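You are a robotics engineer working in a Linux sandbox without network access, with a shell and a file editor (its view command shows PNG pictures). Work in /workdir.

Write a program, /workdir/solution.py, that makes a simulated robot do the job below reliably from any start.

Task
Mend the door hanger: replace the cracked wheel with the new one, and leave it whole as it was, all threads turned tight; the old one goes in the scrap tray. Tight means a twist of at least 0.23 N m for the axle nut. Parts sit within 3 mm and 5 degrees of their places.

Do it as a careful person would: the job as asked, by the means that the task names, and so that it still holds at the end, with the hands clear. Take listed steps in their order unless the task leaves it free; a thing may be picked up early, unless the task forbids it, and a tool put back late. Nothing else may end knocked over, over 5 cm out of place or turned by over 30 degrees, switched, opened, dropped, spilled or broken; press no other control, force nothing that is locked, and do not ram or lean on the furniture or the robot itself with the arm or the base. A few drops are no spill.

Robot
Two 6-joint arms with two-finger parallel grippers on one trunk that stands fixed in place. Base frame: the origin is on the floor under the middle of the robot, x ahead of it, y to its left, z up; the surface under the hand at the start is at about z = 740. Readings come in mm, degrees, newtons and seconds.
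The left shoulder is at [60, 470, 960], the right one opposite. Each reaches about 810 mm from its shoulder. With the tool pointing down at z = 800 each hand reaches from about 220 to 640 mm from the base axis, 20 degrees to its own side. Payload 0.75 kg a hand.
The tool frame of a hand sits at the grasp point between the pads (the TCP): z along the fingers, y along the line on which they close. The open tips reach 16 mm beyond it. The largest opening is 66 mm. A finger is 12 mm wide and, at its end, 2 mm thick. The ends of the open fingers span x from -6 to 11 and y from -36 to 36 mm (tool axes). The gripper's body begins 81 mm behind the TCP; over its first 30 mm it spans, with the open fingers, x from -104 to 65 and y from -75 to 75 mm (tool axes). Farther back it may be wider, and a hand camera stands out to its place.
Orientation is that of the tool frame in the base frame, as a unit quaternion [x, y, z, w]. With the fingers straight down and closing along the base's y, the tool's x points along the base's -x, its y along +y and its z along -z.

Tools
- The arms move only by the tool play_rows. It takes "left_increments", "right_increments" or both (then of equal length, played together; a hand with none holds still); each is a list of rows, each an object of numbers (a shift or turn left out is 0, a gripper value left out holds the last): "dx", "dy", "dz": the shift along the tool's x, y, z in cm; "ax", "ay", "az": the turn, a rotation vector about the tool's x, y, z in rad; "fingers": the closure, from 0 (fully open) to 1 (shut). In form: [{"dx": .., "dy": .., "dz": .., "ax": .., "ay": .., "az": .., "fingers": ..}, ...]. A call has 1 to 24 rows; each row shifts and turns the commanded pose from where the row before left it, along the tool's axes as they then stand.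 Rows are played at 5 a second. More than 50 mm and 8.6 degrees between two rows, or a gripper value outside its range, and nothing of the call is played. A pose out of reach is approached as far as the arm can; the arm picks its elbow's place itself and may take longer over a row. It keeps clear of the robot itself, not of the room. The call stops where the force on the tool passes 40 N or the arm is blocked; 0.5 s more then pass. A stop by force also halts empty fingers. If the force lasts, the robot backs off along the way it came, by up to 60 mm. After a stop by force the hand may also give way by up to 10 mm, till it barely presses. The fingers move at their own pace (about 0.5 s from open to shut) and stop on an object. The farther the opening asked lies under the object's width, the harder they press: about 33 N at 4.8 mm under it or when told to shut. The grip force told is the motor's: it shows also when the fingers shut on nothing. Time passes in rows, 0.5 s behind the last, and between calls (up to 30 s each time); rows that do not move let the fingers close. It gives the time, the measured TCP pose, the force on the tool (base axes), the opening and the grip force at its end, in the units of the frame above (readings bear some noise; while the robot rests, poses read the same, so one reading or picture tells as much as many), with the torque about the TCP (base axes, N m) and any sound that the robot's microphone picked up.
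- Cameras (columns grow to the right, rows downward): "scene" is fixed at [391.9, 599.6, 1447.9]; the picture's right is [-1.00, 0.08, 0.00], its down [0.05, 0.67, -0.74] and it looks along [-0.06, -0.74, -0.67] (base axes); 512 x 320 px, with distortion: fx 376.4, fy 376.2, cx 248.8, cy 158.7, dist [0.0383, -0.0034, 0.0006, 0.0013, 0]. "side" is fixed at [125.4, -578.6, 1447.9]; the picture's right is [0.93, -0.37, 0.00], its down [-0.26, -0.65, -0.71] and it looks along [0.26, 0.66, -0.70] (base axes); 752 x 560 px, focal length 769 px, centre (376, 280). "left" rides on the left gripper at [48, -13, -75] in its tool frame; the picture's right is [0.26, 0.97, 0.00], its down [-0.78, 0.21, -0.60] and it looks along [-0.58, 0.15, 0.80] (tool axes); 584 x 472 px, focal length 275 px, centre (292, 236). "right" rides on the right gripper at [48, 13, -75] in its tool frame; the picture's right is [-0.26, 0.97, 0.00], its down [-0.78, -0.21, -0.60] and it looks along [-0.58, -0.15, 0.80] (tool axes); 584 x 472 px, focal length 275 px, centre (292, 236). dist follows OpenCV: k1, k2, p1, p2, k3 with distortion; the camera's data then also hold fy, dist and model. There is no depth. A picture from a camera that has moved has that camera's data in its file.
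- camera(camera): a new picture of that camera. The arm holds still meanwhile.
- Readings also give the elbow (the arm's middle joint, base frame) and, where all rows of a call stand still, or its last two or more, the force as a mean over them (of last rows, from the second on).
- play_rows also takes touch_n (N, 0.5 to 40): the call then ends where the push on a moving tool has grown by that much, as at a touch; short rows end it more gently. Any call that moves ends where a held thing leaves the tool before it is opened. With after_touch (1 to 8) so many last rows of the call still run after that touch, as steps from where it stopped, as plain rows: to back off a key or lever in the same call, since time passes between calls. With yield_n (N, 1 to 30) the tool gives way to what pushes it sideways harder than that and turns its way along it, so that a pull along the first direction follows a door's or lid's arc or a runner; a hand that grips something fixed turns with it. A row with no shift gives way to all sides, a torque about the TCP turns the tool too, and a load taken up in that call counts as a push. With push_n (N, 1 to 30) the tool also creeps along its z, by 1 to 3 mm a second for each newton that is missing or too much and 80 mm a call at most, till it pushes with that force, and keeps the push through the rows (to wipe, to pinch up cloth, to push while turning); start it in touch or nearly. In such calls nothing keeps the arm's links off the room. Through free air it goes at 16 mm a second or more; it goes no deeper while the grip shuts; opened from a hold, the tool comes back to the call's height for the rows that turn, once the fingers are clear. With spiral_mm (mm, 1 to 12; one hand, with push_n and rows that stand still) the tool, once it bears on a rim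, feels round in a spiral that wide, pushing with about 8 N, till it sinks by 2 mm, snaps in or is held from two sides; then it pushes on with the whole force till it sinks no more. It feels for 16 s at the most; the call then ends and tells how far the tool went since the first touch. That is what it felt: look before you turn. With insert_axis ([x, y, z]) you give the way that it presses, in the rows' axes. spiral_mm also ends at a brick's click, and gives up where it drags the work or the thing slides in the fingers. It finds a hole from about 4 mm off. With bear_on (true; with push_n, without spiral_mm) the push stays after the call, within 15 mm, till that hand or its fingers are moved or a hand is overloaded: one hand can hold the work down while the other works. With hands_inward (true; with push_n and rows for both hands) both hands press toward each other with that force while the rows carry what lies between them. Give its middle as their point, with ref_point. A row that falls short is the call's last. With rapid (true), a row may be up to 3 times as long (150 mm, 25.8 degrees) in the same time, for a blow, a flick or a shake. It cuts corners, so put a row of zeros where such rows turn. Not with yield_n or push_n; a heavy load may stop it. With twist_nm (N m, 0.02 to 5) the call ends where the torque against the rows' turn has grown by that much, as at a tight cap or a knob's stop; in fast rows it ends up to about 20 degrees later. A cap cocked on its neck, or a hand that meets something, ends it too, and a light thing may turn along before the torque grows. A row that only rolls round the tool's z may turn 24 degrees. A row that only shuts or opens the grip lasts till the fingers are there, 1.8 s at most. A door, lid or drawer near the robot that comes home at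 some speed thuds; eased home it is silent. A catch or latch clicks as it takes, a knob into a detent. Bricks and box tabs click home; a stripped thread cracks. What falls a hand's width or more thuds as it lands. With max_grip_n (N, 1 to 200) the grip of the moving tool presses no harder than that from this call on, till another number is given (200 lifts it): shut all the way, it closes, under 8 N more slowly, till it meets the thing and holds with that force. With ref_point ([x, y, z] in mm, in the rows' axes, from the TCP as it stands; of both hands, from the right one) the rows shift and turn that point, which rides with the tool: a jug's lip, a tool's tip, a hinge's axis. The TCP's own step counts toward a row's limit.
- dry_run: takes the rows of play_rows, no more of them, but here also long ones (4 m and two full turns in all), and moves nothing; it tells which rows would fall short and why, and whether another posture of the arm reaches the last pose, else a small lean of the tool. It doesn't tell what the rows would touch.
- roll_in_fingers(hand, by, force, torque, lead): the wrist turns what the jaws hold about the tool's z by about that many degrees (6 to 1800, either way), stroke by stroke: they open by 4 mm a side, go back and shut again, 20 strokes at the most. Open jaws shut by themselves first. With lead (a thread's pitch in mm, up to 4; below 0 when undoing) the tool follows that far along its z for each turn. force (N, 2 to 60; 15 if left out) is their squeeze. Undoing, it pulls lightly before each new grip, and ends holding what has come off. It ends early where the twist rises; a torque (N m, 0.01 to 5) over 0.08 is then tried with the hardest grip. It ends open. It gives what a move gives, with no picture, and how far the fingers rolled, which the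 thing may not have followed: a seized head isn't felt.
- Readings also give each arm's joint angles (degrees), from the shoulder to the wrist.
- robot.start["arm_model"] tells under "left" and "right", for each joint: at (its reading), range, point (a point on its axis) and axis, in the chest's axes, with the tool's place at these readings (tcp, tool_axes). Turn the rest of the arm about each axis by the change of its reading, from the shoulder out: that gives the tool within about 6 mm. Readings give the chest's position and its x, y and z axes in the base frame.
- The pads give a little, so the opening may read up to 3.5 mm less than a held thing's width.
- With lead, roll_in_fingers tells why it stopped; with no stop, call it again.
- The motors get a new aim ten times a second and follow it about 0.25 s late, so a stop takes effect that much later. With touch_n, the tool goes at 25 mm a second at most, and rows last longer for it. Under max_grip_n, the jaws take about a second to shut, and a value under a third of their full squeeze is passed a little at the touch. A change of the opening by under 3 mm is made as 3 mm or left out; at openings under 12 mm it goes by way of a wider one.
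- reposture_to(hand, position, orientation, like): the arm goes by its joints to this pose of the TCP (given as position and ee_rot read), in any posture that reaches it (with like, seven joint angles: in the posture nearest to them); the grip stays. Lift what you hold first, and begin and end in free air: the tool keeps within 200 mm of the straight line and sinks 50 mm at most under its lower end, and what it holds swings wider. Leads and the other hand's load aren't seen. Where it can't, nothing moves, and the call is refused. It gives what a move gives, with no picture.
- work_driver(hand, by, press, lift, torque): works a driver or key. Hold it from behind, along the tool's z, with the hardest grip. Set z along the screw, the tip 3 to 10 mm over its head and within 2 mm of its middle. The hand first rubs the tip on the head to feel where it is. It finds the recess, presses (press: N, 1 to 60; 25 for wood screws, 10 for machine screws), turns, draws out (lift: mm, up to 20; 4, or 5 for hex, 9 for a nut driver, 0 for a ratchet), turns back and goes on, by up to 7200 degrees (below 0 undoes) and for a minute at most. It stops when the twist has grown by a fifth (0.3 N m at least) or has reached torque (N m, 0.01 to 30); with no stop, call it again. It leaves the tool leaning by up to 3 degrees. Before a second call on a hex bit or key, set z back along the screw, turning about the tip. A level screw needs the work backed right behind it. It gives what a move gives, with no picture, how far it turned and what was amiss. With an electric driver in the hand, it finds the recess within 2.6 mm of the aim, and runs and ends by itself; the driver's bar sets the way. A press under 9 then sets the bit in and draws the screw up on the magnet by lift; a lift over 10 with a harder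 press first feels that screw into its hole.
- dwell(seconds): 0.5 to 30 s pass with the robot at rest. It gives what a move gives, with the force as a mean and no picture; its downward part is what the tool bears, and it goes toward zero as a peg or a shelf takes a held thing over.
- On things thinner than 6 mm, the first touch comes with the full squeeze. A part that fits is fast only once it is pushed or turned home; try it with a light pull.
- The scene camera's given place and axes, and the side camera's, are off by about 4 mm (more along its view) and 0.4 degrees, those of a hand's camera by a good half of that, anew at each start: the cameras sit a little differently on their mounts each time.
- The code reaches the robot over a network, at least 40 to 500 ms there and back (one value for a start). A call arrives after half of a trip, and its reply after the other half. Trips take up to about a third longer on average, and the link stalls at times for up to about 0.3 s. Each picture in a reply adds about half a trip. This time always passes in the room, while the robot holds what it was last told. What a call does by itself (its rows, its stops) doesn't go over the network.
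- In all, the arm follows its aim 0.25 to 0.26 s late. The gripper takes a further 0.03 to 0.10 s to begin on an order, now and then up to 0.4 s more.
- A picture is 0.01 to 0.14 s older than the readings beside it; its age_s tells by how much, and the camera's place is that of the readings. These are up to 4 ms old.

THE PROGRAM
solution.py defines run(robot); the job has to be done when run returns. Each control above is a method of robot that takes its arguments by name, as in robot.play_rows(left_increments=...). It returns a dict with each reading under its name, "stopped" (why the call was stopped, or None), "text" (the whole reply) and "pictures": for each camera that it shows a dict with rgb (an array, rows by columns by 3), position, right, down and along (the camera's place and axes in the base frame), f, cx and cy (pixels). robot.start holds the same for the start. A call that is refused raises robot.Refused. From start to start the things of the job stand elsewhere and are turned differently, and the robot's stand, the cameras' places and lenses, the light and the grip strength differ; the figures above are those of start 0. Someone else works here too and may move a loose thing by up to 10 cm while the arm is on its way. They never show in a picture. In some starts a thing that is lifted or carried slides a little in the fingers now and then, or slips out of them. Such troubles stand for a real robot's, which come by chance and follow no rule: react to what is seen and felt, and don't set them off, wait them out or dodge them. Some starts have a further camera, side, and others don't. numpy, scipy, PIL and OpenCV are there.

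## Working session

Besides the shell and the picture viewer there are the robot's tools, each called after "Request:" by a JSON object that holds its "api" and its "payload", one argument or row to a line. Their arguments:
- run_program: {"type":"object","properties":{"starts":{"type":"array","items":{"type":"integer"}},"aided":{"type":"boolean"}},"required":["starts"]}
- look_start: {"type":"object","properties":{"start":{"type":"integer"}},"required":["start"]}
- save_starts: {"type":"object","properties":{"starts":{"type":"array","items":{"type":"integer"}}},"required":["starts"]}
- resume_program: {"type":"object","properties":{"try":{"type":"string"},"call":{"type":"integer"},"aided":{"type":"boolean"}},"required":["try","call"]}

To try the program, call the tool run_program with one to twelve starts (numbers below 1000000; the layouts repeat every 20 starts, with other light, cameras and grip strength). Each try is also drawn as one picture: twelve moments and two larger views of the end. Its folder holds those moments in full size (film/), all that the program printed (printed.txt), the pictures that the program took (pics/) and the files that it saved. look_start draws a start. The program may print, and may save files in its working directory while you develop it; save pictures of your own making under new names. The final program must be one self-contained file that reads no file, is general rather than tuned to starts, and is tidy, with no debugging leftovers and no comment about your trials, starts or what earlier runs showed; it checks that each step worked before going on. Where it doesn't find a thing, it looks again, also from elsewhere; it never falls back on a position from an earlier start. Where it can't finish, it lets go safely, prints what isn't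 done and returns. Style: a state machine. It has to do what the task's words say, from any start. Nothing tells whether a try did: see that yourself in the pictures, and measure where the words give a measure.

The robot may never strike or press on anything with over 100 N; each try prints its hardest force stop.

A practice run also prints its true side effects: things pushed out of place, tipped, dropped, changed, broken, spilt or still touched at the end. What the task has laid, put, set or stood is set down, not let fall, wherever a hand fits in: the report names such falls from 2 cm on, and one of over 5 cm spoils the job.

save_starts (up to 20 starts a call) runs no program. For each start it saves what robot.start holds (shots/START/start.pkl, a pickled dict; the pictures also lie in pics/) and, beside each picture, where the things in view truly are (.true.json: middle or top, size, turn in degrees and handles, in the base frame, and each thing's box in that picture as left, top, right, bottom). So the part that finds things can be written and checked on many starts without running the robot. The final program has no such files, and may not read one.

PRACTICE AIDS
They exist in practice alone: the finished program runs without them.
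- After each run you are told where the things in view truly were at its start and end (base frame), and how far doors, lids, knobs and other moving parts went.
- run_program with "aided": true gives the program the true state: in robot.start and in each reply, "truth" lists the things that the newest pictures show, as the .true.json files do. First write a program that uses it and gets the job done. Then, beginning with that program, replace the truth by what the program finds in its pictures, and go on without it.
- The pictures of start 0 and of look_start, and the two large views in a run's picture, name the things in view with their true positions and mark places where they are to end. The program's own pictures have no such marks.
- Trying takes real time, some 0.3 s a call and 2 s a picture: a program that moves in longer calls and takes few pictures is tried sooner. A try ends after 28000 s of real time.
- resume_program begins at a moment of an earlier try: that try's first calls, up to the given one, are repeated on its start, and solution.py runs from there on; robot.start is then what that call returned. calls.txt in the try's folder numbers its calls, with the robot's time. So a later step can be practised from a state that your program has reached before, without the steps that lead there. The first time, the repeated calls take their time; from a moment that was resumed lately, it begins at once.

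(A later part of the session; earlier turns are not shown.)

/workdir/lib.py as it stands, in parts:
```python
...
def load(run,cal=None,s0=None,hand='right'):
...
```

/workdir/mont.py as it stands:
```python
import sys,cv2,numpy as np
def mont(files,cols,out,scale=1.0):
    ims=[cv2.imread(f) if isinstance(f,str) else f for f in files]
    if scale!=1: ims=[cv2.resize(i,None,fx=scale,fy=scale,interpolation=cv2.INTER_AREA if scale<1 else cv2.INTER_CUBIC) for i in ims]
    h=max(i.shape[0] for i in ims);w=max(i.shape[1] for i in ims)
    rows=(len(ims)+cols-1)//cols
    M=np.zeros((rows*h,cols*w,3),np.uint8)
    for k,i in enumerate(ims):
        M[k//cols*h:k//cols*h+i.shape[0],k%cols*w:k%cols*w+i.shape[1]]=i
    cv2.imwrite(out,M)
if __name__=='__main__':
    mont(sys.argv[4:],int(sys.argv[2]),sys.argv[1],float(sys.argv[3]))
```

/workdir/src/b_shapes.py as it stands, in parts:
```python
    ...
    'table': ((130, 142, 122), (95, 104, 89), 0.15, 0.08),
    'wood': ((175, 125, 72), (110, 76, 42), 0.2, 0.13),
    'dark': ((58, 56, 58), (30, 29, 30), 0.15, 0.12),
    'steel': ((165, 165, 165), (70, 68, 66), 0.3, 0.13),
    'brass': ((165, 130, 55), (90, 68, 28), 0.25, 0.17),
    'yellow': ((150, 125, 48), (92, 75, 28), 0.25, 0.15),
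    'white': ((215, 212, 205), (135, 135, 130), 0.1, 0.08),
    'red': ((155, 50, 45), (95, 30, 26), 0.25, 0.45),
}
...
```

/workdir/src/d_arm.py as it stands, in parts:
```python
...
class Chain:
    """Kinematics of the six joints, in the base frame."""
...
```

```bash
cd /workdir && cat src/d_arm.py; cat dev.py; cat ecom.py; cat lib.py; cat t11.py
```

```text
# ---------------------------------------------------------------- an arm

DOWN = np.diag([-1.0, 1.0, -1.0])
OPENING = 66.0
REST=4
STEPS=[]
TIP = 16.0
RIGHT_MOUNT = pose(rot(np.radians([-25.66, -33.39, 100.79])), [47.7, 12.67, -75.0])
MOUNTS = {'right': RIGHT_MOUNT, 'left': np.diag([1.0, -1, 1, 1]) @ RIGHT_MOUNT @ np.diag([-1.0, 1, 1, 1])}
GIVE = np.radians([0.48, 0.5, 0.27, 1.3, 0.85, 3.3])  # how far each joint trails its aim, per N m
FRICTION = np.array([[-0.22, -2.8, -1.55, -0.08, -0.28, -0.05], [0.22, 1.55, 1.3, 0.08, 0.28, 0.05]])
STILL = np.radians([0.03, 0.08, 0.08, 0.04, 0.04, 0.15])  # smaller joint steps are not worth a full push


class Chain:
    """Kinematics of the six joints, in the base frame."""

    def __init__(self, start, hand):
        model, chest = start['arm_model'][hand], np.array(start['chest position'])
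        self.used = [i for i, axis in enumerate(model['axis']) if np.linalg.norm(axis) > 0.5]
        self.zero = np.radians(model['at'])[self.used]
        self.limits = np.radians(model['range'])[self.used]
        self.points = np.array(model['point'])[self.used] + chest
        self.axes = unit(np.array(model['axis'])[self.used])
        self.tool = pose(rot(rotvec(np.array(model['tool_axes']).T)), model['tcp'] + chest)
        self.shoulder = self.points[1]
        self.hand_length = np.linalg.norm(self.tool[:3, 3] - self.points[4])
        self.span = np.linalg.norm(np.diff(self.points[[1, 2, 4]], axis=0), axis=1).sum()

    def forward(self, q):
        """The tool's pose and its Jacobian."""
        T, axes, points = np.eye(4), [], []
        for axis, point, R in zip(self.axes, self.points, rot(self.axes * (q - self.zero)[:, None])):
            axes.append(T[:3, :3] @ axis)
            points.append(apply(T, point))
            T = T @ pose(R, point - R @ point)
        T = T @ self.tool
        return T, np.vstack([np.cross(axes, T[:3, 3] - np.array(points)).T, np.transpose(axes)])

    def inverse(self, goal, q):
        for _ in range(40):
            T, J = self.forward(q)
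            step = np.linalg.lstsq(J, np.r_[goal[:3, 3] - T[:3, 3], rotvec(goal[:3, :3] @ T[:3, :3].T)], None)[0]
            size = np.abs(step).max()
            q = q + step * min(1.0, 0.15 / (size + 1e-12))
            if size < 1e-5:
                break
        return q


class Arm:
    """Moves one soft arm by its readings, and learns from its camera where the readings truly put it."""

    def __init__(self, robot, hand, state):
        self.robot, self.hand, self.state = robot, hand, state
        self.state[f'{hand}_mean force'] = state[f'{hand}_wrist_force']
        self.chain = Chain(robot.start, hand)
        self.mount = MOUNTS[hand]
        self.friction = FRICTION.copy()
        self.load = 0.0
        self.aim = None
        # Six joint offsets, then the world's place and turn in the base frame.
        self.belief = np.r_[np.zeros(6), 0, 0, 740, 0]
        self.doubt = np.r_[np.radians([1.0, 0.5, 0.5, 3, 3, 6]), 30, 30, 8, np.radians(10)]
        self.errors = self.belief.copy()
        self.cov = np.diag(self.doubt ** 2)
        self.sightings = []

    # ---- readings

    def reading(self, name):
        return np.array(self.state[f'{self.hand}_{name}'], float)

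    @property
    def width(self):
        return float(self.reading('grip_width'))

    @property
    def joints(self):
        """The joint readings, made finer by the pose reading."""
        q = np.radians(self.reading('joint angles')[self.chain.used])
        T, J = self.chain.forward(q)
        turn = Rotation.from_quat(self.reading('ee_rot')).as_matrix()
        miss = np.r_[self.reading('position') - T[:3, 3], rotvec(turn @ T[:3, :3].T)]
        weight = np.repeat([0.15, 0.001], 3) ** -2.0
        return q + np.linalg.solve(J.T @ (J * weight[:, None]) + np.eye(6) / 0.0005 ** 2, J.T @ (weight * miss))

    def torques(self, q, force=None, torque=None):
        """What the motors give beyond the arm's weight: friction, and the load on the tool."""
        T, J = self.chain.forward(q)
        wrist = J[:3] + np.cross(J[3:].T, -self.chain.hand_length * T[:3, 2]).T
        if force is None:
            force, torque = self.reading('mean force'), self.reading('wrist_torque')
        return -wrist.T @ force / 1000 - J[3:].T @ torque

    def sag(self, q):
        T = self.chain.forward(q)[0]
        out = np.linalg.norm((T[:3, 3] - self.chain.hand_length * T[:3, 2] - self.chain.shoulder)[:2])
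        return np.radians([0, 1.0 - 0.0026 * out, 0, 0, 0, 0])

    # ---- where the arm truly is

    @property
    def world(self):
        """The world's pose in the base frame."""
        return pose(rot([0, 0, self.errors[9]]), self.errors[6:9])

    def place(self, q):
        return inv(self.world) @ self.chain.forward(q + self.errors[:6])[0]

    @property
    def at(self):
        return self.place(self.joints)

    def solve(self, goal, q):
        return self.chain.inverse(self.world @ goal, q + self.errors[:6]) - self.errors[:6]

    def expect(self, q):
        """The world's pose in the camera, and how it moves with the errors."""
        T, J = self.chain.forward(q + self.errors[:6])
        back = inv(self.world)
        slope = np.zeros((6, 10))
        slope[:, :6] = -adjoint(back @ shift(*T[:3, 3])) @ J
        slope[:3, 6:9], slope[5, 9] = back[:3, :3], 1
        return inv(back @ T @ self.mount), slope

    def learn(self, q, fit):
        self.sightings.append((q, fit))
        for _ in range(3 if len(self.sightings) < 5 else 1):
            info, pull = np.diag(self.doubt ** -2.0), (self.belief - self.errors) / self.doubt ** 2
            for joints, seen in self.sightings:
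                T, slope = self.expect(joints)
                miss = motion(inv(T) @ seen.T)
                weighed = slope.T @ seen.info / (1 + (len(self.sightings) > 4) * (miss @ seen.info @ miss) / 40)
                info, pull = info + weighed @ slope, pull + weighed @ miss
            self.cov = np.linalg.inv(info)
            self.errors = self.errors + self.cov @ pull

    def slack(self, goal):
        """By how many millimetres the arm is longer than this pose needs."""
        T = self.world @ goal
        return self.chain.span - np.linalg.norm(T[:3, 3] - self.chain.hand_length * T[:3, 2] - self.chain.shoulder)

    # ---- moving

    def call(self, name, **arguments):
        reply = getattr(self.robot, name)(**arguments)
        self.state[f'{self.hand}_mean force'] = reply[f'{self.hand}_wrist_force']
        self.state.update(reply)
        return reply

    def play(self, rows, **options):
        for first in range(0, len(rows), 24):
            reply = self.call('play_rows', **{f'{self.hand}_increments': rows[first:first + 24]}, **options)
            if reply['stopped']:
                self.aim = None
                break
        return reply

    def band(self, q):
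        """The motor torques at which each joint begins to slide, backward and forward."""
        return self.friction + self.torques(q, np.array([0, 0, -self.load]), np.zeros(3))

    def drive(self, path, width=None, free=False, **options):
        """Takes the joints through a path, aiming each far enough ahead to overcome its friction."""
        q = begin = self.joints
        torque = self.torques(q)
        aim, rows = self.chain.forward(q + self.sag(q) + GIVE * torque)[0], []
        for goal in path:
            low, high = self.band(goal)
            way, middle = np.clip((goal - q) / STILL, -1, 1), (low + high) / 2
            edge = np.where(way > 0, np.maximum(high, torque), np.minimum(low, torque))
            torque = middle + np.abs(way) * (edge - middle)
            target, q = self.chain.forward(goal + self.sag(goal) + GIVE * torque)[0], goal
            step = motion(inv(aim) @ target)
            count = int(max(np.linalg.norm(step[:3]) / 48, np.degrees(np.linalg.norm(step[3:])) / 8.4)) + 1
            for left in range(count, 0, -1):
                step = motion(inv(aim) @ target) / left
                aim = aim @ nudge(step)
                rows.append(dict(zip(('dx', 'dy', 'dz', 'ax', 'ay', 'az'), map(float, step / [10, 10, 10, 1, 1, 1]))))
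        if width is not None:
            rows[0]['fingers'] = float(np.clip(1 - width / OPENING, 0, 1))
        t0=self.torques(begin)
        reply = self.play(rows + [{'dz': 0.0}] * REST, **options)
        if len(path)<3: STEPS.append((q-begin,self.joints-begin,t0,torque,self.torques(q),begin))
        return reply

    def roll(self, deg, pace=23.0, **options):
        """Turns the last joint alone; anticlockwise as seen from behind the hand counts positive."""
        count = int(abs(deg) / pace) + 1
        return self.play([{'az': float(-np.radians(deg) / count)}] * count + [{'dz': 0.0}], **options)

    def go(self, *goals, pace=30.0, **options):
        """Straight lines through the poses."""
        q, path = self.joints, []
        here = self.place(q)
        for goal in goals:
            move, turn = goal[:3, 3] - here[:3, 3], rotvec(goal[:3, :3] @ here[:3, :3].T)
            count = int(max(np.linalg.norm(move) / pace, np.degrees(np.linalg.norm(turn)) / 7)) + 1
            for share in np.arange(1, count + 1) / count:
                q = self.solve(pose(rot(share * turn) @ here[:3, :3], here[:3, 3] + share * move), q)
                path.append(q)
            here = goal
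        return self.drive(path, **options)

    def miss(self, goal):
        T = self.at
        return np.r_[goal[:3, 3] - T[:3, 3], np.degrees(rotvec(goal[:3, :3] @ T[:3, :3].T))]

    def settle(self, goal, across=0.4, height=1.0, tilt=1.0, turn=0.5, tries=8):
        """Corrects until the tool is there; the last sideways steps are left to the wrist."""
        for _ in range(tries):
            miss, q = self.miss(goal), self.joints
            dbg('  settle', miss, np.degrees(self.solve(goal, q) - q), self.torques(q))
            if abs(miss[2]) > height or np.hypot(*miss[3:5]) > tilt or np.hypot(*miss[:2]) > 2.5 + across:
                self.drive([self.solve(goal, q)])
            elif np.hypot(*miss[:2]) > across or abs(miss[5]) > turn:
                J = np.kron(np.eye(2), self.world[:3, :3].T) @ self.chain.forward(q + self.errors[:6])[1]
                step = np.linalg.solve(J[[0, 1, 5], 3:], np.r_[miss[:2], np.radians(miss[5])])
                self.drive([q + np.r_[0, 0, 0, step]])
            else:
                return True
        return False

    def grip(self, width, **options):
        self.play([{'fingers': float(np.clip(1 - width / OPENING, 0, 1))}, {'dz': 0.0}], **options)
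        return self.width

    def shoot(self, margin=4):
        shot = Shot(self.robot.camera(camera=self.hand)['pictures'][self.hand])
        hide_fingers(shot, self.mount, self.width, margin)
        return shot


# ---- DEV
import pickle, time
np.set_printoptions(precision=2,suppress=True,linewidth=220)
LOG=[];DBG=[]
def dbg(*a):
    DBG.append('[%d] '%(len(LOG)-1)+' '.join(str(round(float(x),2)) if isinstance(x,(float,np.floating)) else str(x) for x in a))
def say(*a): dbg(*a);print(DBG[-1])
class Rec:
    def __init__(s,robot): s.r=robot; s.start=robot.start; s.Refused=robot.Refused; s.last=robot.start; LOG.append(('start',{},robot.start))
    def __getattr__(s,n):
        def f(**k):
            r=getattr(s.r,n)(**k); LOG.append((n,k,{a:b for a,b in r.items() if a!='pictures'}))
            if r.get('stopped'): dbg('STOPPED',r['stopped'])
            s.last=r
            return r
        return f
def run(robot):
    robot=Rec(robot)
    try: main(robot)
    finally:
        pickle.dump(LOG,open('log.pkl','wb'));open('dbg.txt','w').write('\n'.join(DBG)+'\n')
def tool(x,y,z,yaw=0,lean=(0,0)): return pose(rot(np.radians([*lean,0]))@rz(yaw)@DOWN,(x,y,z))
def extra(r): return [l for l in r['text'].split('\n') if not l.startswith(('left_','right_','chest','time_s','right joints','left joints','truth'))]
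def truth(robot,name): return [(t['centre'],t['yaw'],t['tilt']) for t in robot.last.get('truth',[]) if t['name']==name]
def setup(robot):
    st=dict(robot.start);a=Arm(robot,'right',st);l=Arm(robot,'left',st)
    A=[t for t in robot.start['truth'] if t['name']=='cracked wheel'][0]['centre']
    a.belief[6:8]=a.errors[6:8]=A[:2]
    l.go(tool(300,380,310))
    a.mount,s=fit_mount([(Shot(robot.start['pictures']['right']),a.width)],a.mount);say('mount',s,a.mount[:3,3])
    return a,l
FULL=FRAME+placed(PLATE,shift(0,-32,74))+placed(OLD,shift(0,0,43))+placed(NUT,shift(0,0,82))+placed(NUT,shift(0,-64,82))
def sight(a,M,wide=False):
    sh=a.shoot();q=a.joints;T,S=a.expect(q);cov=S@a.cov@S.T+spread(1,.3)
    if not a.sightings: Ad=adjoint(a.at@shift(0,0,-50));cov=Ad@spread(5,[2,2,5])@Ad.T
    f=sh.search(M,T,cov) if wide else sh.fit(M,T,cov)
    m=motion(inv(T)@f.T);p0=a.at
    if f.share>.7: a.learn(q,f)
    dbg('sight',f.share,f.count,m@f.info@m,(inv(f.T)@inv(a.mount)-p0)[:3,3],(a.at-p0)[:3,3],np.degrees(a.errors[:6]),a.errors[6:9],np.degrees(a.errors[9]))
    return sh
def calib(a):
    for T in (tool(-90,-70,190,0,(0,-5)),tool(-30,-110,150,70),tool(-40,-20,140,-40,(8,-8)),tool(-20,-50,135,20,(0,6))):
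        a.go(T);sight(a,FULL,True)
def resume(robot,run='012_start0'):
    s0=pickle.load(open(f'/workdir/runs/{run}/log.pkl','rb'))[0][2]
    robot.start=s0;st=dict(s0);a=Arm(robot,'right',st);a.play([{'dz':0.}])
    a.errors,a.mount,a.cov=pickle.load(open(f'/workdir/runs/{run}/cal.pkl','rb'))
    a.belief=a.errors.copy()
    return a
import glob,pickle,json,os,sys
for f in sorted(glob.glob('/workdir/src/[a-d]_*.py')): exec(open(f).read())
from PIL import Image
np.set_printoptions(precision=2,suppress=True,linewidth=220)
def dbg(*a): pass
class R: pass
def load(run,cal=None,s0=None,hand='right'):
    L=pickle.load(open(f'/workdir/runs/{run}/log.pkl','rb'))
    r=R();r.start=pickle.load(open(f'/workdir/runs/{s0 or run}/log.pkl','rb'))[0][2]
    st=dict(r.start);a=Arm(r,hand,st)
    a.errors,a.mount,a.cov=pickle.load(open(f'/workdir/runs/{cal or run}/cal.pkl','rb'))[:3]
    files=sorted(f for f in glob.glob(f'/workdir/runs/{run}/pics/*.png') if not os.path.basename(f).startswith('000'))
    out={};i=0
    for n,k,rep in L[1:]:
        if n=='camera':
            f=files[i];i+=1;j=json.load(open(f[:-4]+'.json'))
            pic=dict(rgb=np.array(Image.open(f).convert('RGB')),f=274.7,cx=292,cy=236)
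            out[int(os.path.basename(f)[:3])]=(pic,a.at,a.width)
        else: st.update(rep)
    return a,out
def circle(r,z,at=(0,0),n=72):
    t=np.linspace(0,2*np.pi,n,endpoint=False);return np.c_[at[0]+r*np.cos(t),at[1]+r*np.sin(t),np.full(n,z)]
def zoom(sh,pts,c,half,S=6,gain=1):
    x0,y0=int(c[0]-half),int(c[1]-half)
    im=cv2.warpAffine(sh.rgb,np.array([[S,0,-S*x0],[0,S,-S*y0]],float),(2*half*S,2*half*S),flags=cv2.INTER_CUBIC)
    im=np.clip(255*(im/255.)**(1/gain),0,255).astype(np.uint8)
    for P in pts:
        for p in (sh.project(P)-[x0,y0])*S: cv2.circle(im,(int(round(p[0])),int(round(p[1]))),1,(0,255,255),-1)
    return im
from lib import *
import time
stats={}
ims=[]
for s in range(20):
    st=pickle.load(open(f'shots/{s}/start.pkl','rb'));r=R();r.start=st;a=Arm(r,'right',dict(st))
    th={t['name']:t for c in ('scene','right','left') for t in json.load(open(f'shots/{s}/pics/000_{c}.true.json'))['things']}
    A=np.array(th['cracked wheel']['centre']);A[2]=740;a.errors[6:8]=A[:2];pic=st['pictures']['right']
    a.mount,ms=fit_mount(pic,66,a.mount)
    sh=Shot(pic,a.at@a.mount);hide_fingers(sh,a.mount,66)
    G=np.stack(np.meshgrid(np.arange(290,430,5.),np.arange(-350,250,5.)),-1).reshape(-1,2)-A[:2];px=sh.project(apply(sh.view,raised(G,0)));ok=sample(sh.clear,px)>.99
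    tab=np.median(sample(sh.smooth,px)[ok],0);gains=np.array(PAINTS['table'][0])/tab
    sh=Shot(pic,a.at@a.mount,gains);hide_fingers(sh,a.mount,66)
    Ad=adjoint(a.at@shift(0,0,-50));cov=Ad@spread(5,[2,2,4])@Ad.T
    t=time.time();f=track([sh],HANGER,np.eye(4),cov,[]);print(s,'%.2f %.2f %.1fs'%(ms,f.share,time.time()-t),tab,motion(f.T)[:3],a.mount[:3,3])
    sh.camera=inv(f.T)@sh.camera
    scene=[(HANGER,np.eye(4))]
    for n,S,dz in (('new wheel',NEW_WHEEL,0),('scrap tray',TRAY,14)):
        if n in th:
            g=fit([sh],S,pose(rz(th[n]['yaw']),th[n]['centre']-A-[0,0,dz]),spread((4,4,1),1),scene);scene.append((S,g.T));print('     ',n,round(g.share,2),(g.T[:3,3]+A-th[n]['centre'])[:2])
    d,p=sh.render(scene)
    near=np.zeros_like(p);pp=px[ok].astype(int);near[pp[:,1],pp[:,0]]=1
    for k in np.unique(p).astype(int):
        m=(grow(p!=k,1)==0)&(sh.clear>0)&((near>0)|(k>0))
        if m.sum()>8: stats.setdefault(k,[]).append(np.r_[np.median(sh.smooth[m],0),np.percentile(sh.tones[m],(15,50,85),axis=0).T.ravel()])
for k,v in sorted(stats.items()):
    v=np.array(v);print(list(PAINTS)[k//2],k%2,len(v),np.median(v[:,:3],0).round(),'model',TONES[k]);print('   med',np.median(v[:,3:],0),'\n   min',v[:,3:].min(0),'\n   max',v[:,3:].max(0))
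```

```bash
cd /workdir && sed -i 's/^def circle(r,z/def ring_pts(r,z/' lib.py && time python3 t11.py
```

```text
0 0.99 0.96 0.3s [172.22 165.5  141.96] [16.62  5.84  5.32] [ 51.62  12.27 -78.72]
      new wheel 0.97 [ 0.38 -0.22]
      scrap tray 0.48 [0.61 0.3 ]
1 0.88 0.95 0.2s [186.11 195.34 172.3 ] [3.43 1.29 2.69] [ 47.13  11.45 -73.15]
      new wheel 0.93 [ 0.25 -0.88]
      scrap tray 0.7 [-1.57  0.87]
2 0.91 0.95 0.3s [172.8  174.57 148.  ] [-17.85  16.4   -2.82] [ 46.77  14.28 -75.44]
      new wheel 0.9 [ 0.15 -0.59]
      scrap tray 0.52 [1.18 0.66]
3 0.96 0.94 0.3s [130.45 138.13 117.44] [ 16.75 -18.65   6.06] [ 48.78  12.99 -76.91]
      new wheel 0.96 [-0.67 -1.31]
      scrap tray 0.49 [0.19 0.63]
4 0.93 0.89 0.3s [124.96 123.63 102.06] [-11.57  -3.93  -4.23] [ 48.23  14.18 -73.68]
      new wheel 0.0 [0. 0.]
      scrap tray 1.0 [-1.74  3.79]
5 0.96 0.95 0.3s [140.59 137.84 119.35] [-5.48 -9.5  -1.5 ] [ 49.2   13.44 -74.78]
      new wheel 0.94 [-2.24  0.39]
      scrap tray 0.63 [0.23 1.05]
6 0.90 0.92 0.3s [134.   153.25 144.47] [ -4.96 -11.66  -4.25] [ 48.04   9.75 -74.95]
      new wheel 0.94 [-0.3  -0.16]
      scrap tray 0.0 [0. 0.]
7 0.93 0.96 0.3s [140.92 140.21 118.04] [-2.2   7.15  1.2 ] [ 49.84  14.16 -75.5 ]
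      new wheel 0.94 [-0.25 -0.57]
      scrap tray 0.0 [0. 0.]
8 0.99 0.93 0.3s [129.   135.16 115.75] [18.62  8.41 13.24] [ 47.17  14.65 -76.4 ]
      new wheel 1.0 [-0.94 -0.31]
      scrap tray 0.54 [0.73 1.27]
9 1.00 0.92 0.3s [125.53 125.79 110.88] [  3.03 -25.74  -5.05] [ 47.15  12.59 -77.3 ]
      new wheel 0.94 [-0.48 -0.61]
      scrap tray 0.48 [0.25 1.76]
10 0.96 0.95 0.3s [152.95 156.1  132.3 ] [4.04 2.09 2.48] [ 46.84  13.1  -73.82]
      new wheel 0.96 [-0.36 -0.97]
      scrap tray 0.63 [-0.06  3.69]
11 1.00 0.92 0.3s [141.3  146.82 126.63] [ 16.59 -16.58   8.04] [ 47.82  12.11 -70.37]
      new wheel 0.97 [ 0.35 -0.08]
      scrap tray 0.61 [0.33 0.82]
12 0.94 0.95 0.3s [132.46 138.   122.77] [-3.42 30.15  4.98] [ 49.17  14.98 -76.99]
      new wheel 0.93 [ 0.26 -1.35]
      scrap tray 0.54 [-3.25  2.2 ]
13 0.92 0.93 0.3s [174.14 166.16 134.28] [ 8.37 28.19 11.2 ] [ 48.51  12.34 -76.48]
      new wheel 0.99 [ 0.02 -1.59]
      scrap tray 0.0 [0. 0.]
14 0.89 0.92 0.3s [134.64 140.6  125.59] [14.68  1.27  5.15] [ 46.5   12.22 -70.93]
      new wheel 0.98 [-0.51 -0.46]
      scrap tray 0.0 [0. 0.]
15 0.78 0.88 0.3s [231.83 234.47 207.93] [-5.52  1.54  0.88] [ 47.84  14.52 -70.39]
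      new wheel 0.94 [-0.02  0.17]
      scrap tray 0.0 [0. 0.]
16 0.97 0.92 0.3s [154.35 156.28 134.2 ] [ 6.68 -7.56  2.5 ] [ 45.46  13.51 -73.39]
      new wheel 0.97 [-0.69 -0.41]
      scrap tray 0.48 [0.96 1.2 ]
17 0.93 0.96 0.3s [141.29 137.74 112.43] [12.04 -1.35  3.28] [ 46.13  12.91 -72.84]
      new wheel 0.97 [-0.54 -0.55]
      scrap tray 1.0 [0.69 4.48]
18 0.94 0.95 0.3s [121.49 127.05 112.19] [  1.66 -13.97  -4.28] [ 48.63  11.33 -75.84]
      new wheel 1.0 [ 0.03 -0.37]
      scrap tray 0.0 [0. 0.]
19 0.92 0.95 0.3s [114.53 129.18 119.1 ] [ 16.54 -34.96  -4.32] [ 47.28  10.91 -74.76]
      new wheel 1.0 [-0.17 -0.22]
      scrap tray 0.49 [0.98 0.4 ]
table 0 20 [130. 144. 123.] model [ 3.25 -0.16  0.16]
   med [ 3.18  3.25  3.3  -0.2  -0.18 -0.16  0.15  0.16  0.17] 
   min [ 3.14  3.25  3.27 -0.25 -0.24 -0.22  0.13  0.15  0.17] 
   max [ 3.23  3.27  3.35 -0.17 -0.16 -0.14  0.16  0.17  0.18]
wood 0 20 [165. 132.  86.] model [3.24 0.61 0.58]
   med [3.18 3.25 3.31 0.37 0.4  0.44 0.42 0.45 0.48] 
   min [3.13 3.18 3.21 0.18 0.31 0.38 0.4  0.44 0.46] 
   max [3.23 3.29 3.35 0.43 0.46 0.51 0.44 0.47 0.51]
wood 1 20 [68. 55. 31.] model [2.96 0.64 0.57]
   med [2.69 2.76 2.83 0.31 0.38 0.44 0.45 0.51 0.58] 
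   min [2.48 2.71 2.78 0.27 0.34 0.39 0.4  0.46 0.51] 
   max [2.76 2.81 2.87 0.36 0.41 0.51 0.49 0.53 0.62]
dark 0 20 [60. 61. 57.] model [ 2.77  0.06 -0.03]
   med [ 2.62  2.8   2.83 -0.03 -0.01  0.02  0.04  0.05  0.08] 
   min [ 2.46  2.74  2.78 -0.09 -0.06 -0.03  0.03  0.04  0.05] 
   max [ 2.81  2.87  2.9  -0.01  0.01  0.04  0.06  0.07  0.1 ]
dark 1 19 [31. 29. 24.] model [ 2.45  0.05 -0.03]
   med [2.41 2.45 2.52 0.02 0.07 0.15 0.11 0.15 0.23] 
   min [ 2.3   2.33  2.38 -0.09  0.    0.04  0.08  0.11  0.16] 
   max [2.45 2.57 2.7  0.08 0.12 0.39 0.14 0.19 0.41]
steel 0 20 [146. 154. 147.] model [3.37 0.   0.  ]
   med [ 3.21  3.31  3.36 -0.1  -0.08 -0.05  0.04  0.05  0.06] 
   min [ 3.    3.17  3.24 -0.18 -0.13 -0.1  -0.    0.03  0.05] 
   max [ 3.36  3.56  3.59 -0.02  0.08  0.09  0.06  0.1   0.1 ]
steel 1 20 [43. 40. 33.] model [2.87 0.05 0.03]
   med [ 2.48  2.59  2.68 -0.1   0.1   0.19  0.08  0.18  0.23] 
   min [ 2.37  2.47  2.59 -0.21 -0.09 -0.    0.01  0.09  0.14] 
   max [2.55 2.65 2.79 0.   0.19 0.28 0.14 0.24 0.29]
yellow 0 16 [141. 123.  62.] model [3.17 0.33 0.97]
   med [2.87 3.18 3.25 0.24 0.25 0.3  0.61 0.69 0.75] 
   min [2.7  2.89 2.92 0.15 0.21 0.25 0.59 0.67 0.73] 
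   max [3.01 3.23 3.31 0.31 0.34 0.36 0.67 0.73 0.78]
yellow 1 7 [88. 73. 28.] model [2.89 0.35 0.9 ]
   med [2.8  2.86 2.94 0.29 0.32 0.33 0.8  0.84 0.9 ] 
   min [2.67 2.82 2.88 0.25 0.29 0.31 0.62 0.76 0.85] 
   max [2.93 3.01 3.03 0.39 0.43 0.46 0.87 0.95 1.01]
white 0 20 [218. 229. 213.] model [3.52 0.03 0.04]
   med [ 3.48  3.55  3.56 -0.09 -0.08 -0.06  0.07  0.07  0.08] 
   min [ 3.07  3.31  3.31 -0.25 -0.24 -0.23 -0.01  0.    0.04] 
   max [3.59 3.6  3.61 0.02 0.03 0.07 0.1  0.1  0.11]
white 1 2 [101. 101.  89.] model [3.25 0.   0.04]
   med [ 2.99  3.07  3.14 -0.02 -0.01 -0.    0.13  0.14  0.14] 
   min [ 2.95  2.99  3.06 -0.05 -0.03 -0.02  0.12  0.12  0.13] 
   max [ 3.04  3.15  3.21 -0.    0.01  0.02  0.15  0.15  0.16]
red 0 15 [127.  52.  45.] model [2.94 1.94 0.1 ]
   med [2.85 2.91 2.98 1.32 1.5  1.63 0.12 0.14 0.16] 
   min [2.73 2.85 2.87 1.09 1.31 1.5  0.08 0.11 0.13] 
   max [2.93 3.02 3.1  1.55 1.64 1.81 0.15 0.16 0.18]
red 1 16 [68. 29. 22.] model [2.68 1.81 0.11]
   med [2.48 2.58 2.7  0.66 1.43 1.97 0.16 0.19 0.22] 
   min [ 2.33  2.5   2.61 -0.17 -0.16 -0.14  0.13  0.16  0.17] 
   max [2.85 2.88 2.93 1.05 1.97 2.17 0.2  0.22 0.24]
real	0m7.732s
user	0m13.544s
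sys	0m0.321s
```

```bash
cd /workdir && python3 - <<'E'
import re
s=open('src/b_shapes.py').read()
s=s.replace("((175, 125, 72), (110, 76, 42), 0.2, 0.13)","((165, 132, 86), (70, 56, 32), 0.15, 0.13)")
s=s.replace("((58, 56, 58), (30, 29, 30), 0.15, 0.12)","((60, 61, 57), (31, 29, 25), 0.12, 0.13)")
s=s.replace("((165, 165, 165), (70, 68, 66), 0.3, 0.13)","((155, 161, 154), (50, 48, 42), 0.25, 0.13)")
s=s.replace("((150, 125, 48), (92, 75, 28), 0.25, 0.15)","((145, 126, 62), (84, 70, 27), 0.15, 0.13)")
s=s.replace("((215, 212, 205), (135, 135, 130), 0.1, 0.08)","((218, 228, 213), (105, 105, 93), 0.1, 0.08)")
s=s.replace("((155, 50, 45), (95, 30, 26), 0.25, 0.45)","((130, 52, 45), (70, 25, 20), 0.2, 0.45)")
open('src/b_shapes.py','w').write(s)
E
python3 mont.py v/m.png 2 1.3 shots/0/pics/000_right.png shots/0/pics/000_left.png shots/0/pics/000_scene.png shots/5/pics/000_right.png; cat shots/0/pics/000_scene.true.json | python3 -c "
import json,sys
for t in json.load(sys.stdin)['things']: print(t)"
```

```text
{'name': 'new wheel', 'centre': [397.0, -204.0, 751.0], 'size': [56.0, 56.0, 22.0], 'yaw': 19.0, 'tilt': 0, 'foot_top_z': [740.0, 762.0], 'box': [212, 142, 232, 160]}
{'name': 'cheek plate', 'centre': [470.0, -177.0, 818.0], 'size': [100.0, 36.0, 8.0], 'yaw': -90.0, 'tilt': 0, 'foot_top_z': [814.0, 822.0], 'box': [186, 127, 200, 154]}
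{'name': 'axle nut', 'centre': [470.0, -145.0, 826.0], 'size': [17.0, 20.0, 8.0], 'yaw': -90.0, 'tilt': 0, 'foot_top_z': [822.0, 830.0], 'box': [188, 143, 196, 149]}
{'name': 'axle nut', 'centre': [470.0, -209.0, 826.0], 'size': [17.0, 20.0, 8.0], 'yaw': -90.0, 'tilt': 0, 'foot_top_z': [822.0, 830.0], 'box': [189, 127, 197, 134]}
{'name': 'cracked wheel', 'centre': [470.0, -145.0, 794.0], 'size': [56.0, 56.0, 22.0], 'yaw': -90.0, 'tilt': 0, 'foot_top_z': [783.0, 805.0], 'box': [182, 147, 205, 165]}
{'name': 'scrap', 'top': [355.0, 138.0, 744.0], 'size': [104.0, 94.0], 'yaw': -96.0}
{'name': 'scrap tray', 'centre': [355.0, 138.0, 754.0], 'size': [110.0, 100.0, 28.0], 'yaw': -96.0, 'tilt': 0, 'foot_top_z': [740.0, 768.0], 'box': [221, 228, 271, 280]}
{'name': 'star knob', 'centre': [340.0, 249.0, 754.0], 'size': [41.0, 39.0, 28.0], 'yaw': 0.0, 'tilt': 0, 'foot_top_z': [740.0, 768.0], 'box': [248, 290, 269, 313]}
{'name': 'thumb nut', 'centre': [267.0, 242.0, 749.0], 'size': [25.0, 24.0, 18.0], 'yaw': 0.0, 'tilt': 0, 'foot_top_z': [740.0, 758.0], 'box': [290, 290, 303, 305]}
{'name': 'brass liner', 'centre': [420.0, 259.0, 762.0], 'size': [26.0, 25.0, 20.0], 'yaw': 0.0, 'tilt': 0, 'foot_top_z': [752.0, 772.0], 'box': [210, 300, 224, 315]}
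{'name': 'drill bushing', 'centre': [480.0, 259.0, 763.0], 'size': [32.0, 30.0, 37.0], 'yaw': 0.0, 'tilt': 0, 'foot_top_z': [745.0, 782.0], 'box': [175, 300, 194, 320]}
{'name': 'hanger strap', 'centre': [470.0, -93.0, 801.0], 'size': [275.0, 40.0, 61.0], 'yaw': -90.0, 'tilt': 0, 'foot_top_z': [770.0, 831.0], 'box': [184, 128, 203, 219]}
{'name': 'brass liner', 'centre': [420.0, 321.0, 762.0], 'size': [26.0, 25.0, 20.0], 'yaw': 0.0, 'tilt': 0, 'foot_top_z': [752.0, 772.0]}
{'name': 'star knob', 'centre': [340.0, 329.0, 754.0], 'size': [41.0, 39.0, 28.0], 'yaw': 0.0, 'tilt': 0, 'foot_top_z': [740.0, 768.0]}
{'name': 'thick washer', 'centre': [270.0, 305.0, 744.0], 'size': [25.0, 24.0, 8.0], 'yaw': 0.0, 'tilt': 0, 'foot_top_z': [740.0, 748.0]}
{'name': 'stop pin', 'centre': [540.0, 259.0, 772.0], 'size': [16.0, 16.0, 40.0], 'yaw': 0.0, 'tilt': 0, 'foot_top_z': [752.0, 792.0], 'box': [144, 303, 156, 319]}
```

View /workdir/v/m.png

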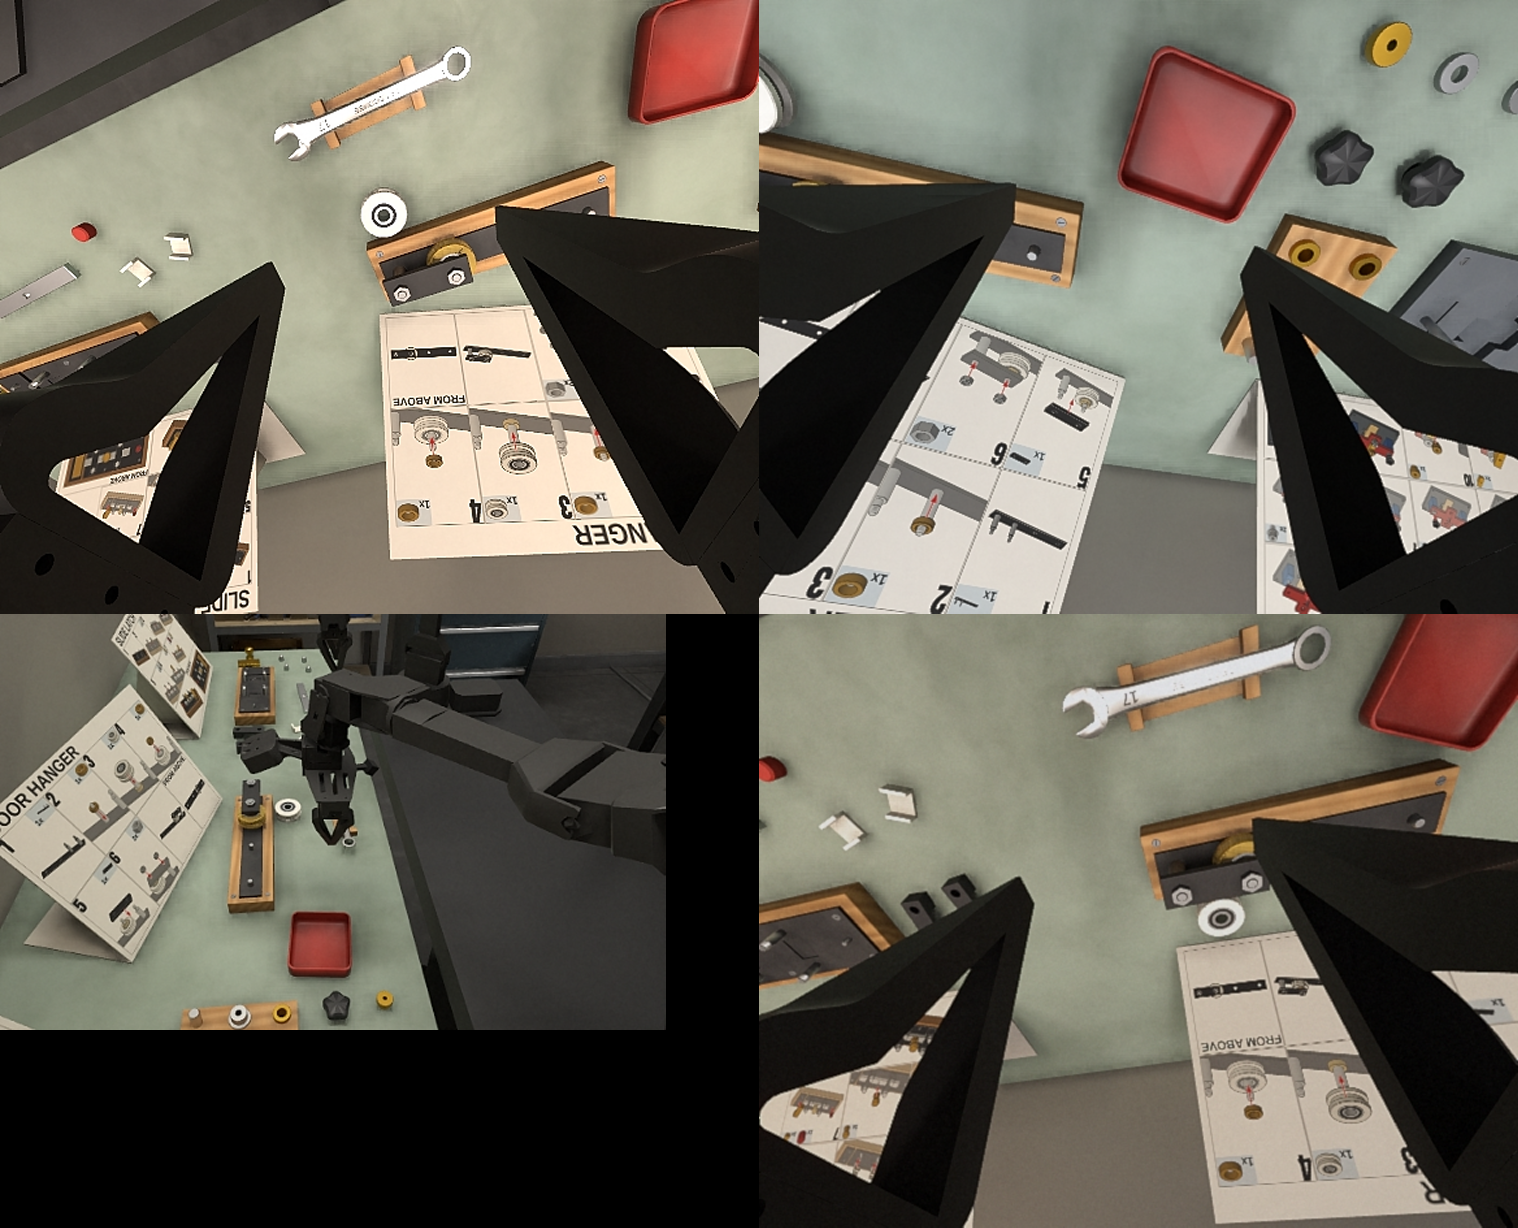

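```bash
cd /workdir && cat e13.py | head -70; cat e14.py | head -50; python3 - <<'E'
from lib import *
st=pickle.load(open('shots/0/start.pkl','rb'));c=Chain(st,'right');print(c.hand_length,c.span,c.shoulder,c.points,c.axes,np.degrees(c.zero))
for s in range(20):
    st=pickle.load(open(f'shots/{s}/start.pkl','rb'));print(s,st['left_position'],st['right_position'],st['chest position'],st['chest axes'][0])
E
```

```text
def main(robot):
    st=dict(robot.start);a=Arm(robot,'right',st);l=Arm(robot,'left',st)
    l.go(tool(300,380,310))
    a.errors[6:8]=(60,-470)
    rng=np.random.default_rng(1)
    a.go(tool(430,330,160))
    for n in (2,4):
        F=[];t=time.time()
        for i in range(8): a.play([{'dz':0.}]*n);F.append(np.r_[a.reading('mean force'),a.reading('wrist_force')])
        say(n,np.std(F,0),(time.time()-t)/8)
    for i in range(14):
        G=tool(*rng.normal(0,8,2)+[430,330],150+rng.normal(0,3),rng.uniform(-30,90));a.go(shift(-30,rng.normal(0,20),20)@G,shift(0,0,10)@G,G)
        n=len(LOG);m=a.miss(G)[:3];a.settle(G,.4,1.5);n=len(LOG)-n
        p=a.at;a.go(shift(0,0,-6)@p);p2=a.at;a.go(shift(0,0,6)@p2)
        say(i,m,n,(p-G)[:3,3],'down',(p2-p)[:3,3],'up',(a.at-p2)[:3,3])
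    pickle.dump(STEPS,open('steps.pkl','wb'))
def main(robot):
    st=dict(robot.start);a=Arm(robot,'right',st);l=Arm(robot,'left',st)
    l.go(tool(330,250,300,-90),tool(330,170,280,-90,(-55,0)))
    out=[]
    for yaw,w in ((0,66),(90,66),(180,66),(90,30),(45,30)):
        a.go(tool(330,-130,330,yaw),width=w);out.append((l.shoot().rgb,l.at@l.mount,a.at,a.width))
    pickle.dump(out,open('g.pkl','wb'))
199.71171723261511 605.8351781217552 [  60.  -470.2  960.3] [[  60.  -470.2  912.2]
 [  60.  -470.2  960.3]
 [ 119.1 -399.9 1252. ]
 [ 246.1 -248.6 1283.5]
 [ 309.6 -173.  1299.3]
 [ 309.  -174.  1194.6]] [[ 0.    0.    1.  ]
 [-0.77  0.64  0.  ]
 [-0.77  0.64  0.  ]
 [ 0.64  0.76  0.16]
 [-0.77  0.64 -0.  ]
 [-0.01 -0.01 -1.  ]] [49.97  6.25 74.69 -0.05 99.69 49.84]
0 [341.1, 95.6, 981.5] [308.4, -174.7, 1099.3] [0.0, -0.2, 960.3] [1.0, 0.0, 0.0]
1 [372.0, 191.1, 1026.1] [314.8, -162.2, 1068.4] [0.1, -0.1, 960.0] [1.0, 0.0, 0.0]
2 [322.3, 147.1, 1019.4] [261.7, -124.7, 1080.4] [-0.3, -0.2, 960.0] [1.0, 0.0, 0.0]
3 [271.2, 103.9, 1075.0] [323.8, -144.3, 1056.7] [0.1, 0.1, 960.0] [1.0, 0.0, 0.0]
4 [331.2, 125.1, 1030.4] [339.4, -99.5, 1011.3] [0.1, 0.2, 960.0] [1.0, 0.0, 0.0]
5 [327.3, 136.0, 1041.9] [332.5, -121.9, 1034.0] [0.0, -0.1, 960.1] [1.0, 0.0, 0.0]
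6 [273.3, 97.6, 1062.8] [383.2, -166.6, 982.1] [0.1, 0.0, 960.0] [1.0, 0.0, 0.0]
7 [280.5, 75.2, 1065.5] [359.8, -213.6, 1067.0] [0.0, -0.0, 960.0] [1.0, 0.0, 0.0]
8 [335.3, 114.4, 981.2] [266.7, -114.2, 1075.5] [-0.1, -0.1, 960.1] [1.0, 0.0, 0.0]
9 [283.2, 62.1, 1046.4] [310.2, -171.8, 1111.3] [-0.1, 0.0, 960.0] [1.0, 0.0, 0.0]
10 [351.2, 45.9, 1014.2] [331.1, -255.2, 1103.7] [0.2, -0.1, 959.9] [1.0, 0.0, 0.0]
11 [282.1, 68.2, 1069.5] [264.1, -120.3, 1068.5] [-0.1, 0.1, 959.9] [1.0, 0.0, 0.0]
12 [333.1, 120.7, 1020.5] [304.2, -181.2, 1096.0] [0.0, 0.1, 960.1] [1.0, 0.0, 0.0]
13 [359.2, 281.7, 1045.8] [352.2, -35.5, 1016.6] [-0.0, 0.1, 959.9] [1.0, 0.0, 0.0]
14 [318.4, 155.0, 1035.0] [383.1, -166.8, 981.6] [0.1, 0.1, 960.2] [1.0, 0.0, 0.0]
15 [338.0, 106.2, 1027.9] [415.6, -232.2, 1006.1] [0.0, 0.1, 960.0] [1.0, 0.0, 0.0]
16 [337.5, 107.9, 1023.3] [310.6, -170.5, 1068.3] [0.1, -0.1, 960.0] [1.0, 0.0, 0.0]
17 [285.2, 51.7, 1046.3] [357.3, -217.1, 1044.4] [0.1, 0.1, 960.2] [1.0, 0.0, 0.0]
18 [342.7, 89.7, 980.6] [378.0, -178.7, 981.9] [0.2, -0.1, 960.0] [1.0, 0.0, 0.0]
19 [335.4, 113.3, 981.4] [330.3, -127.7, 1024.8] [-0.0, 0.2, 959.8] [1.0, 0.0, 0.0]
```

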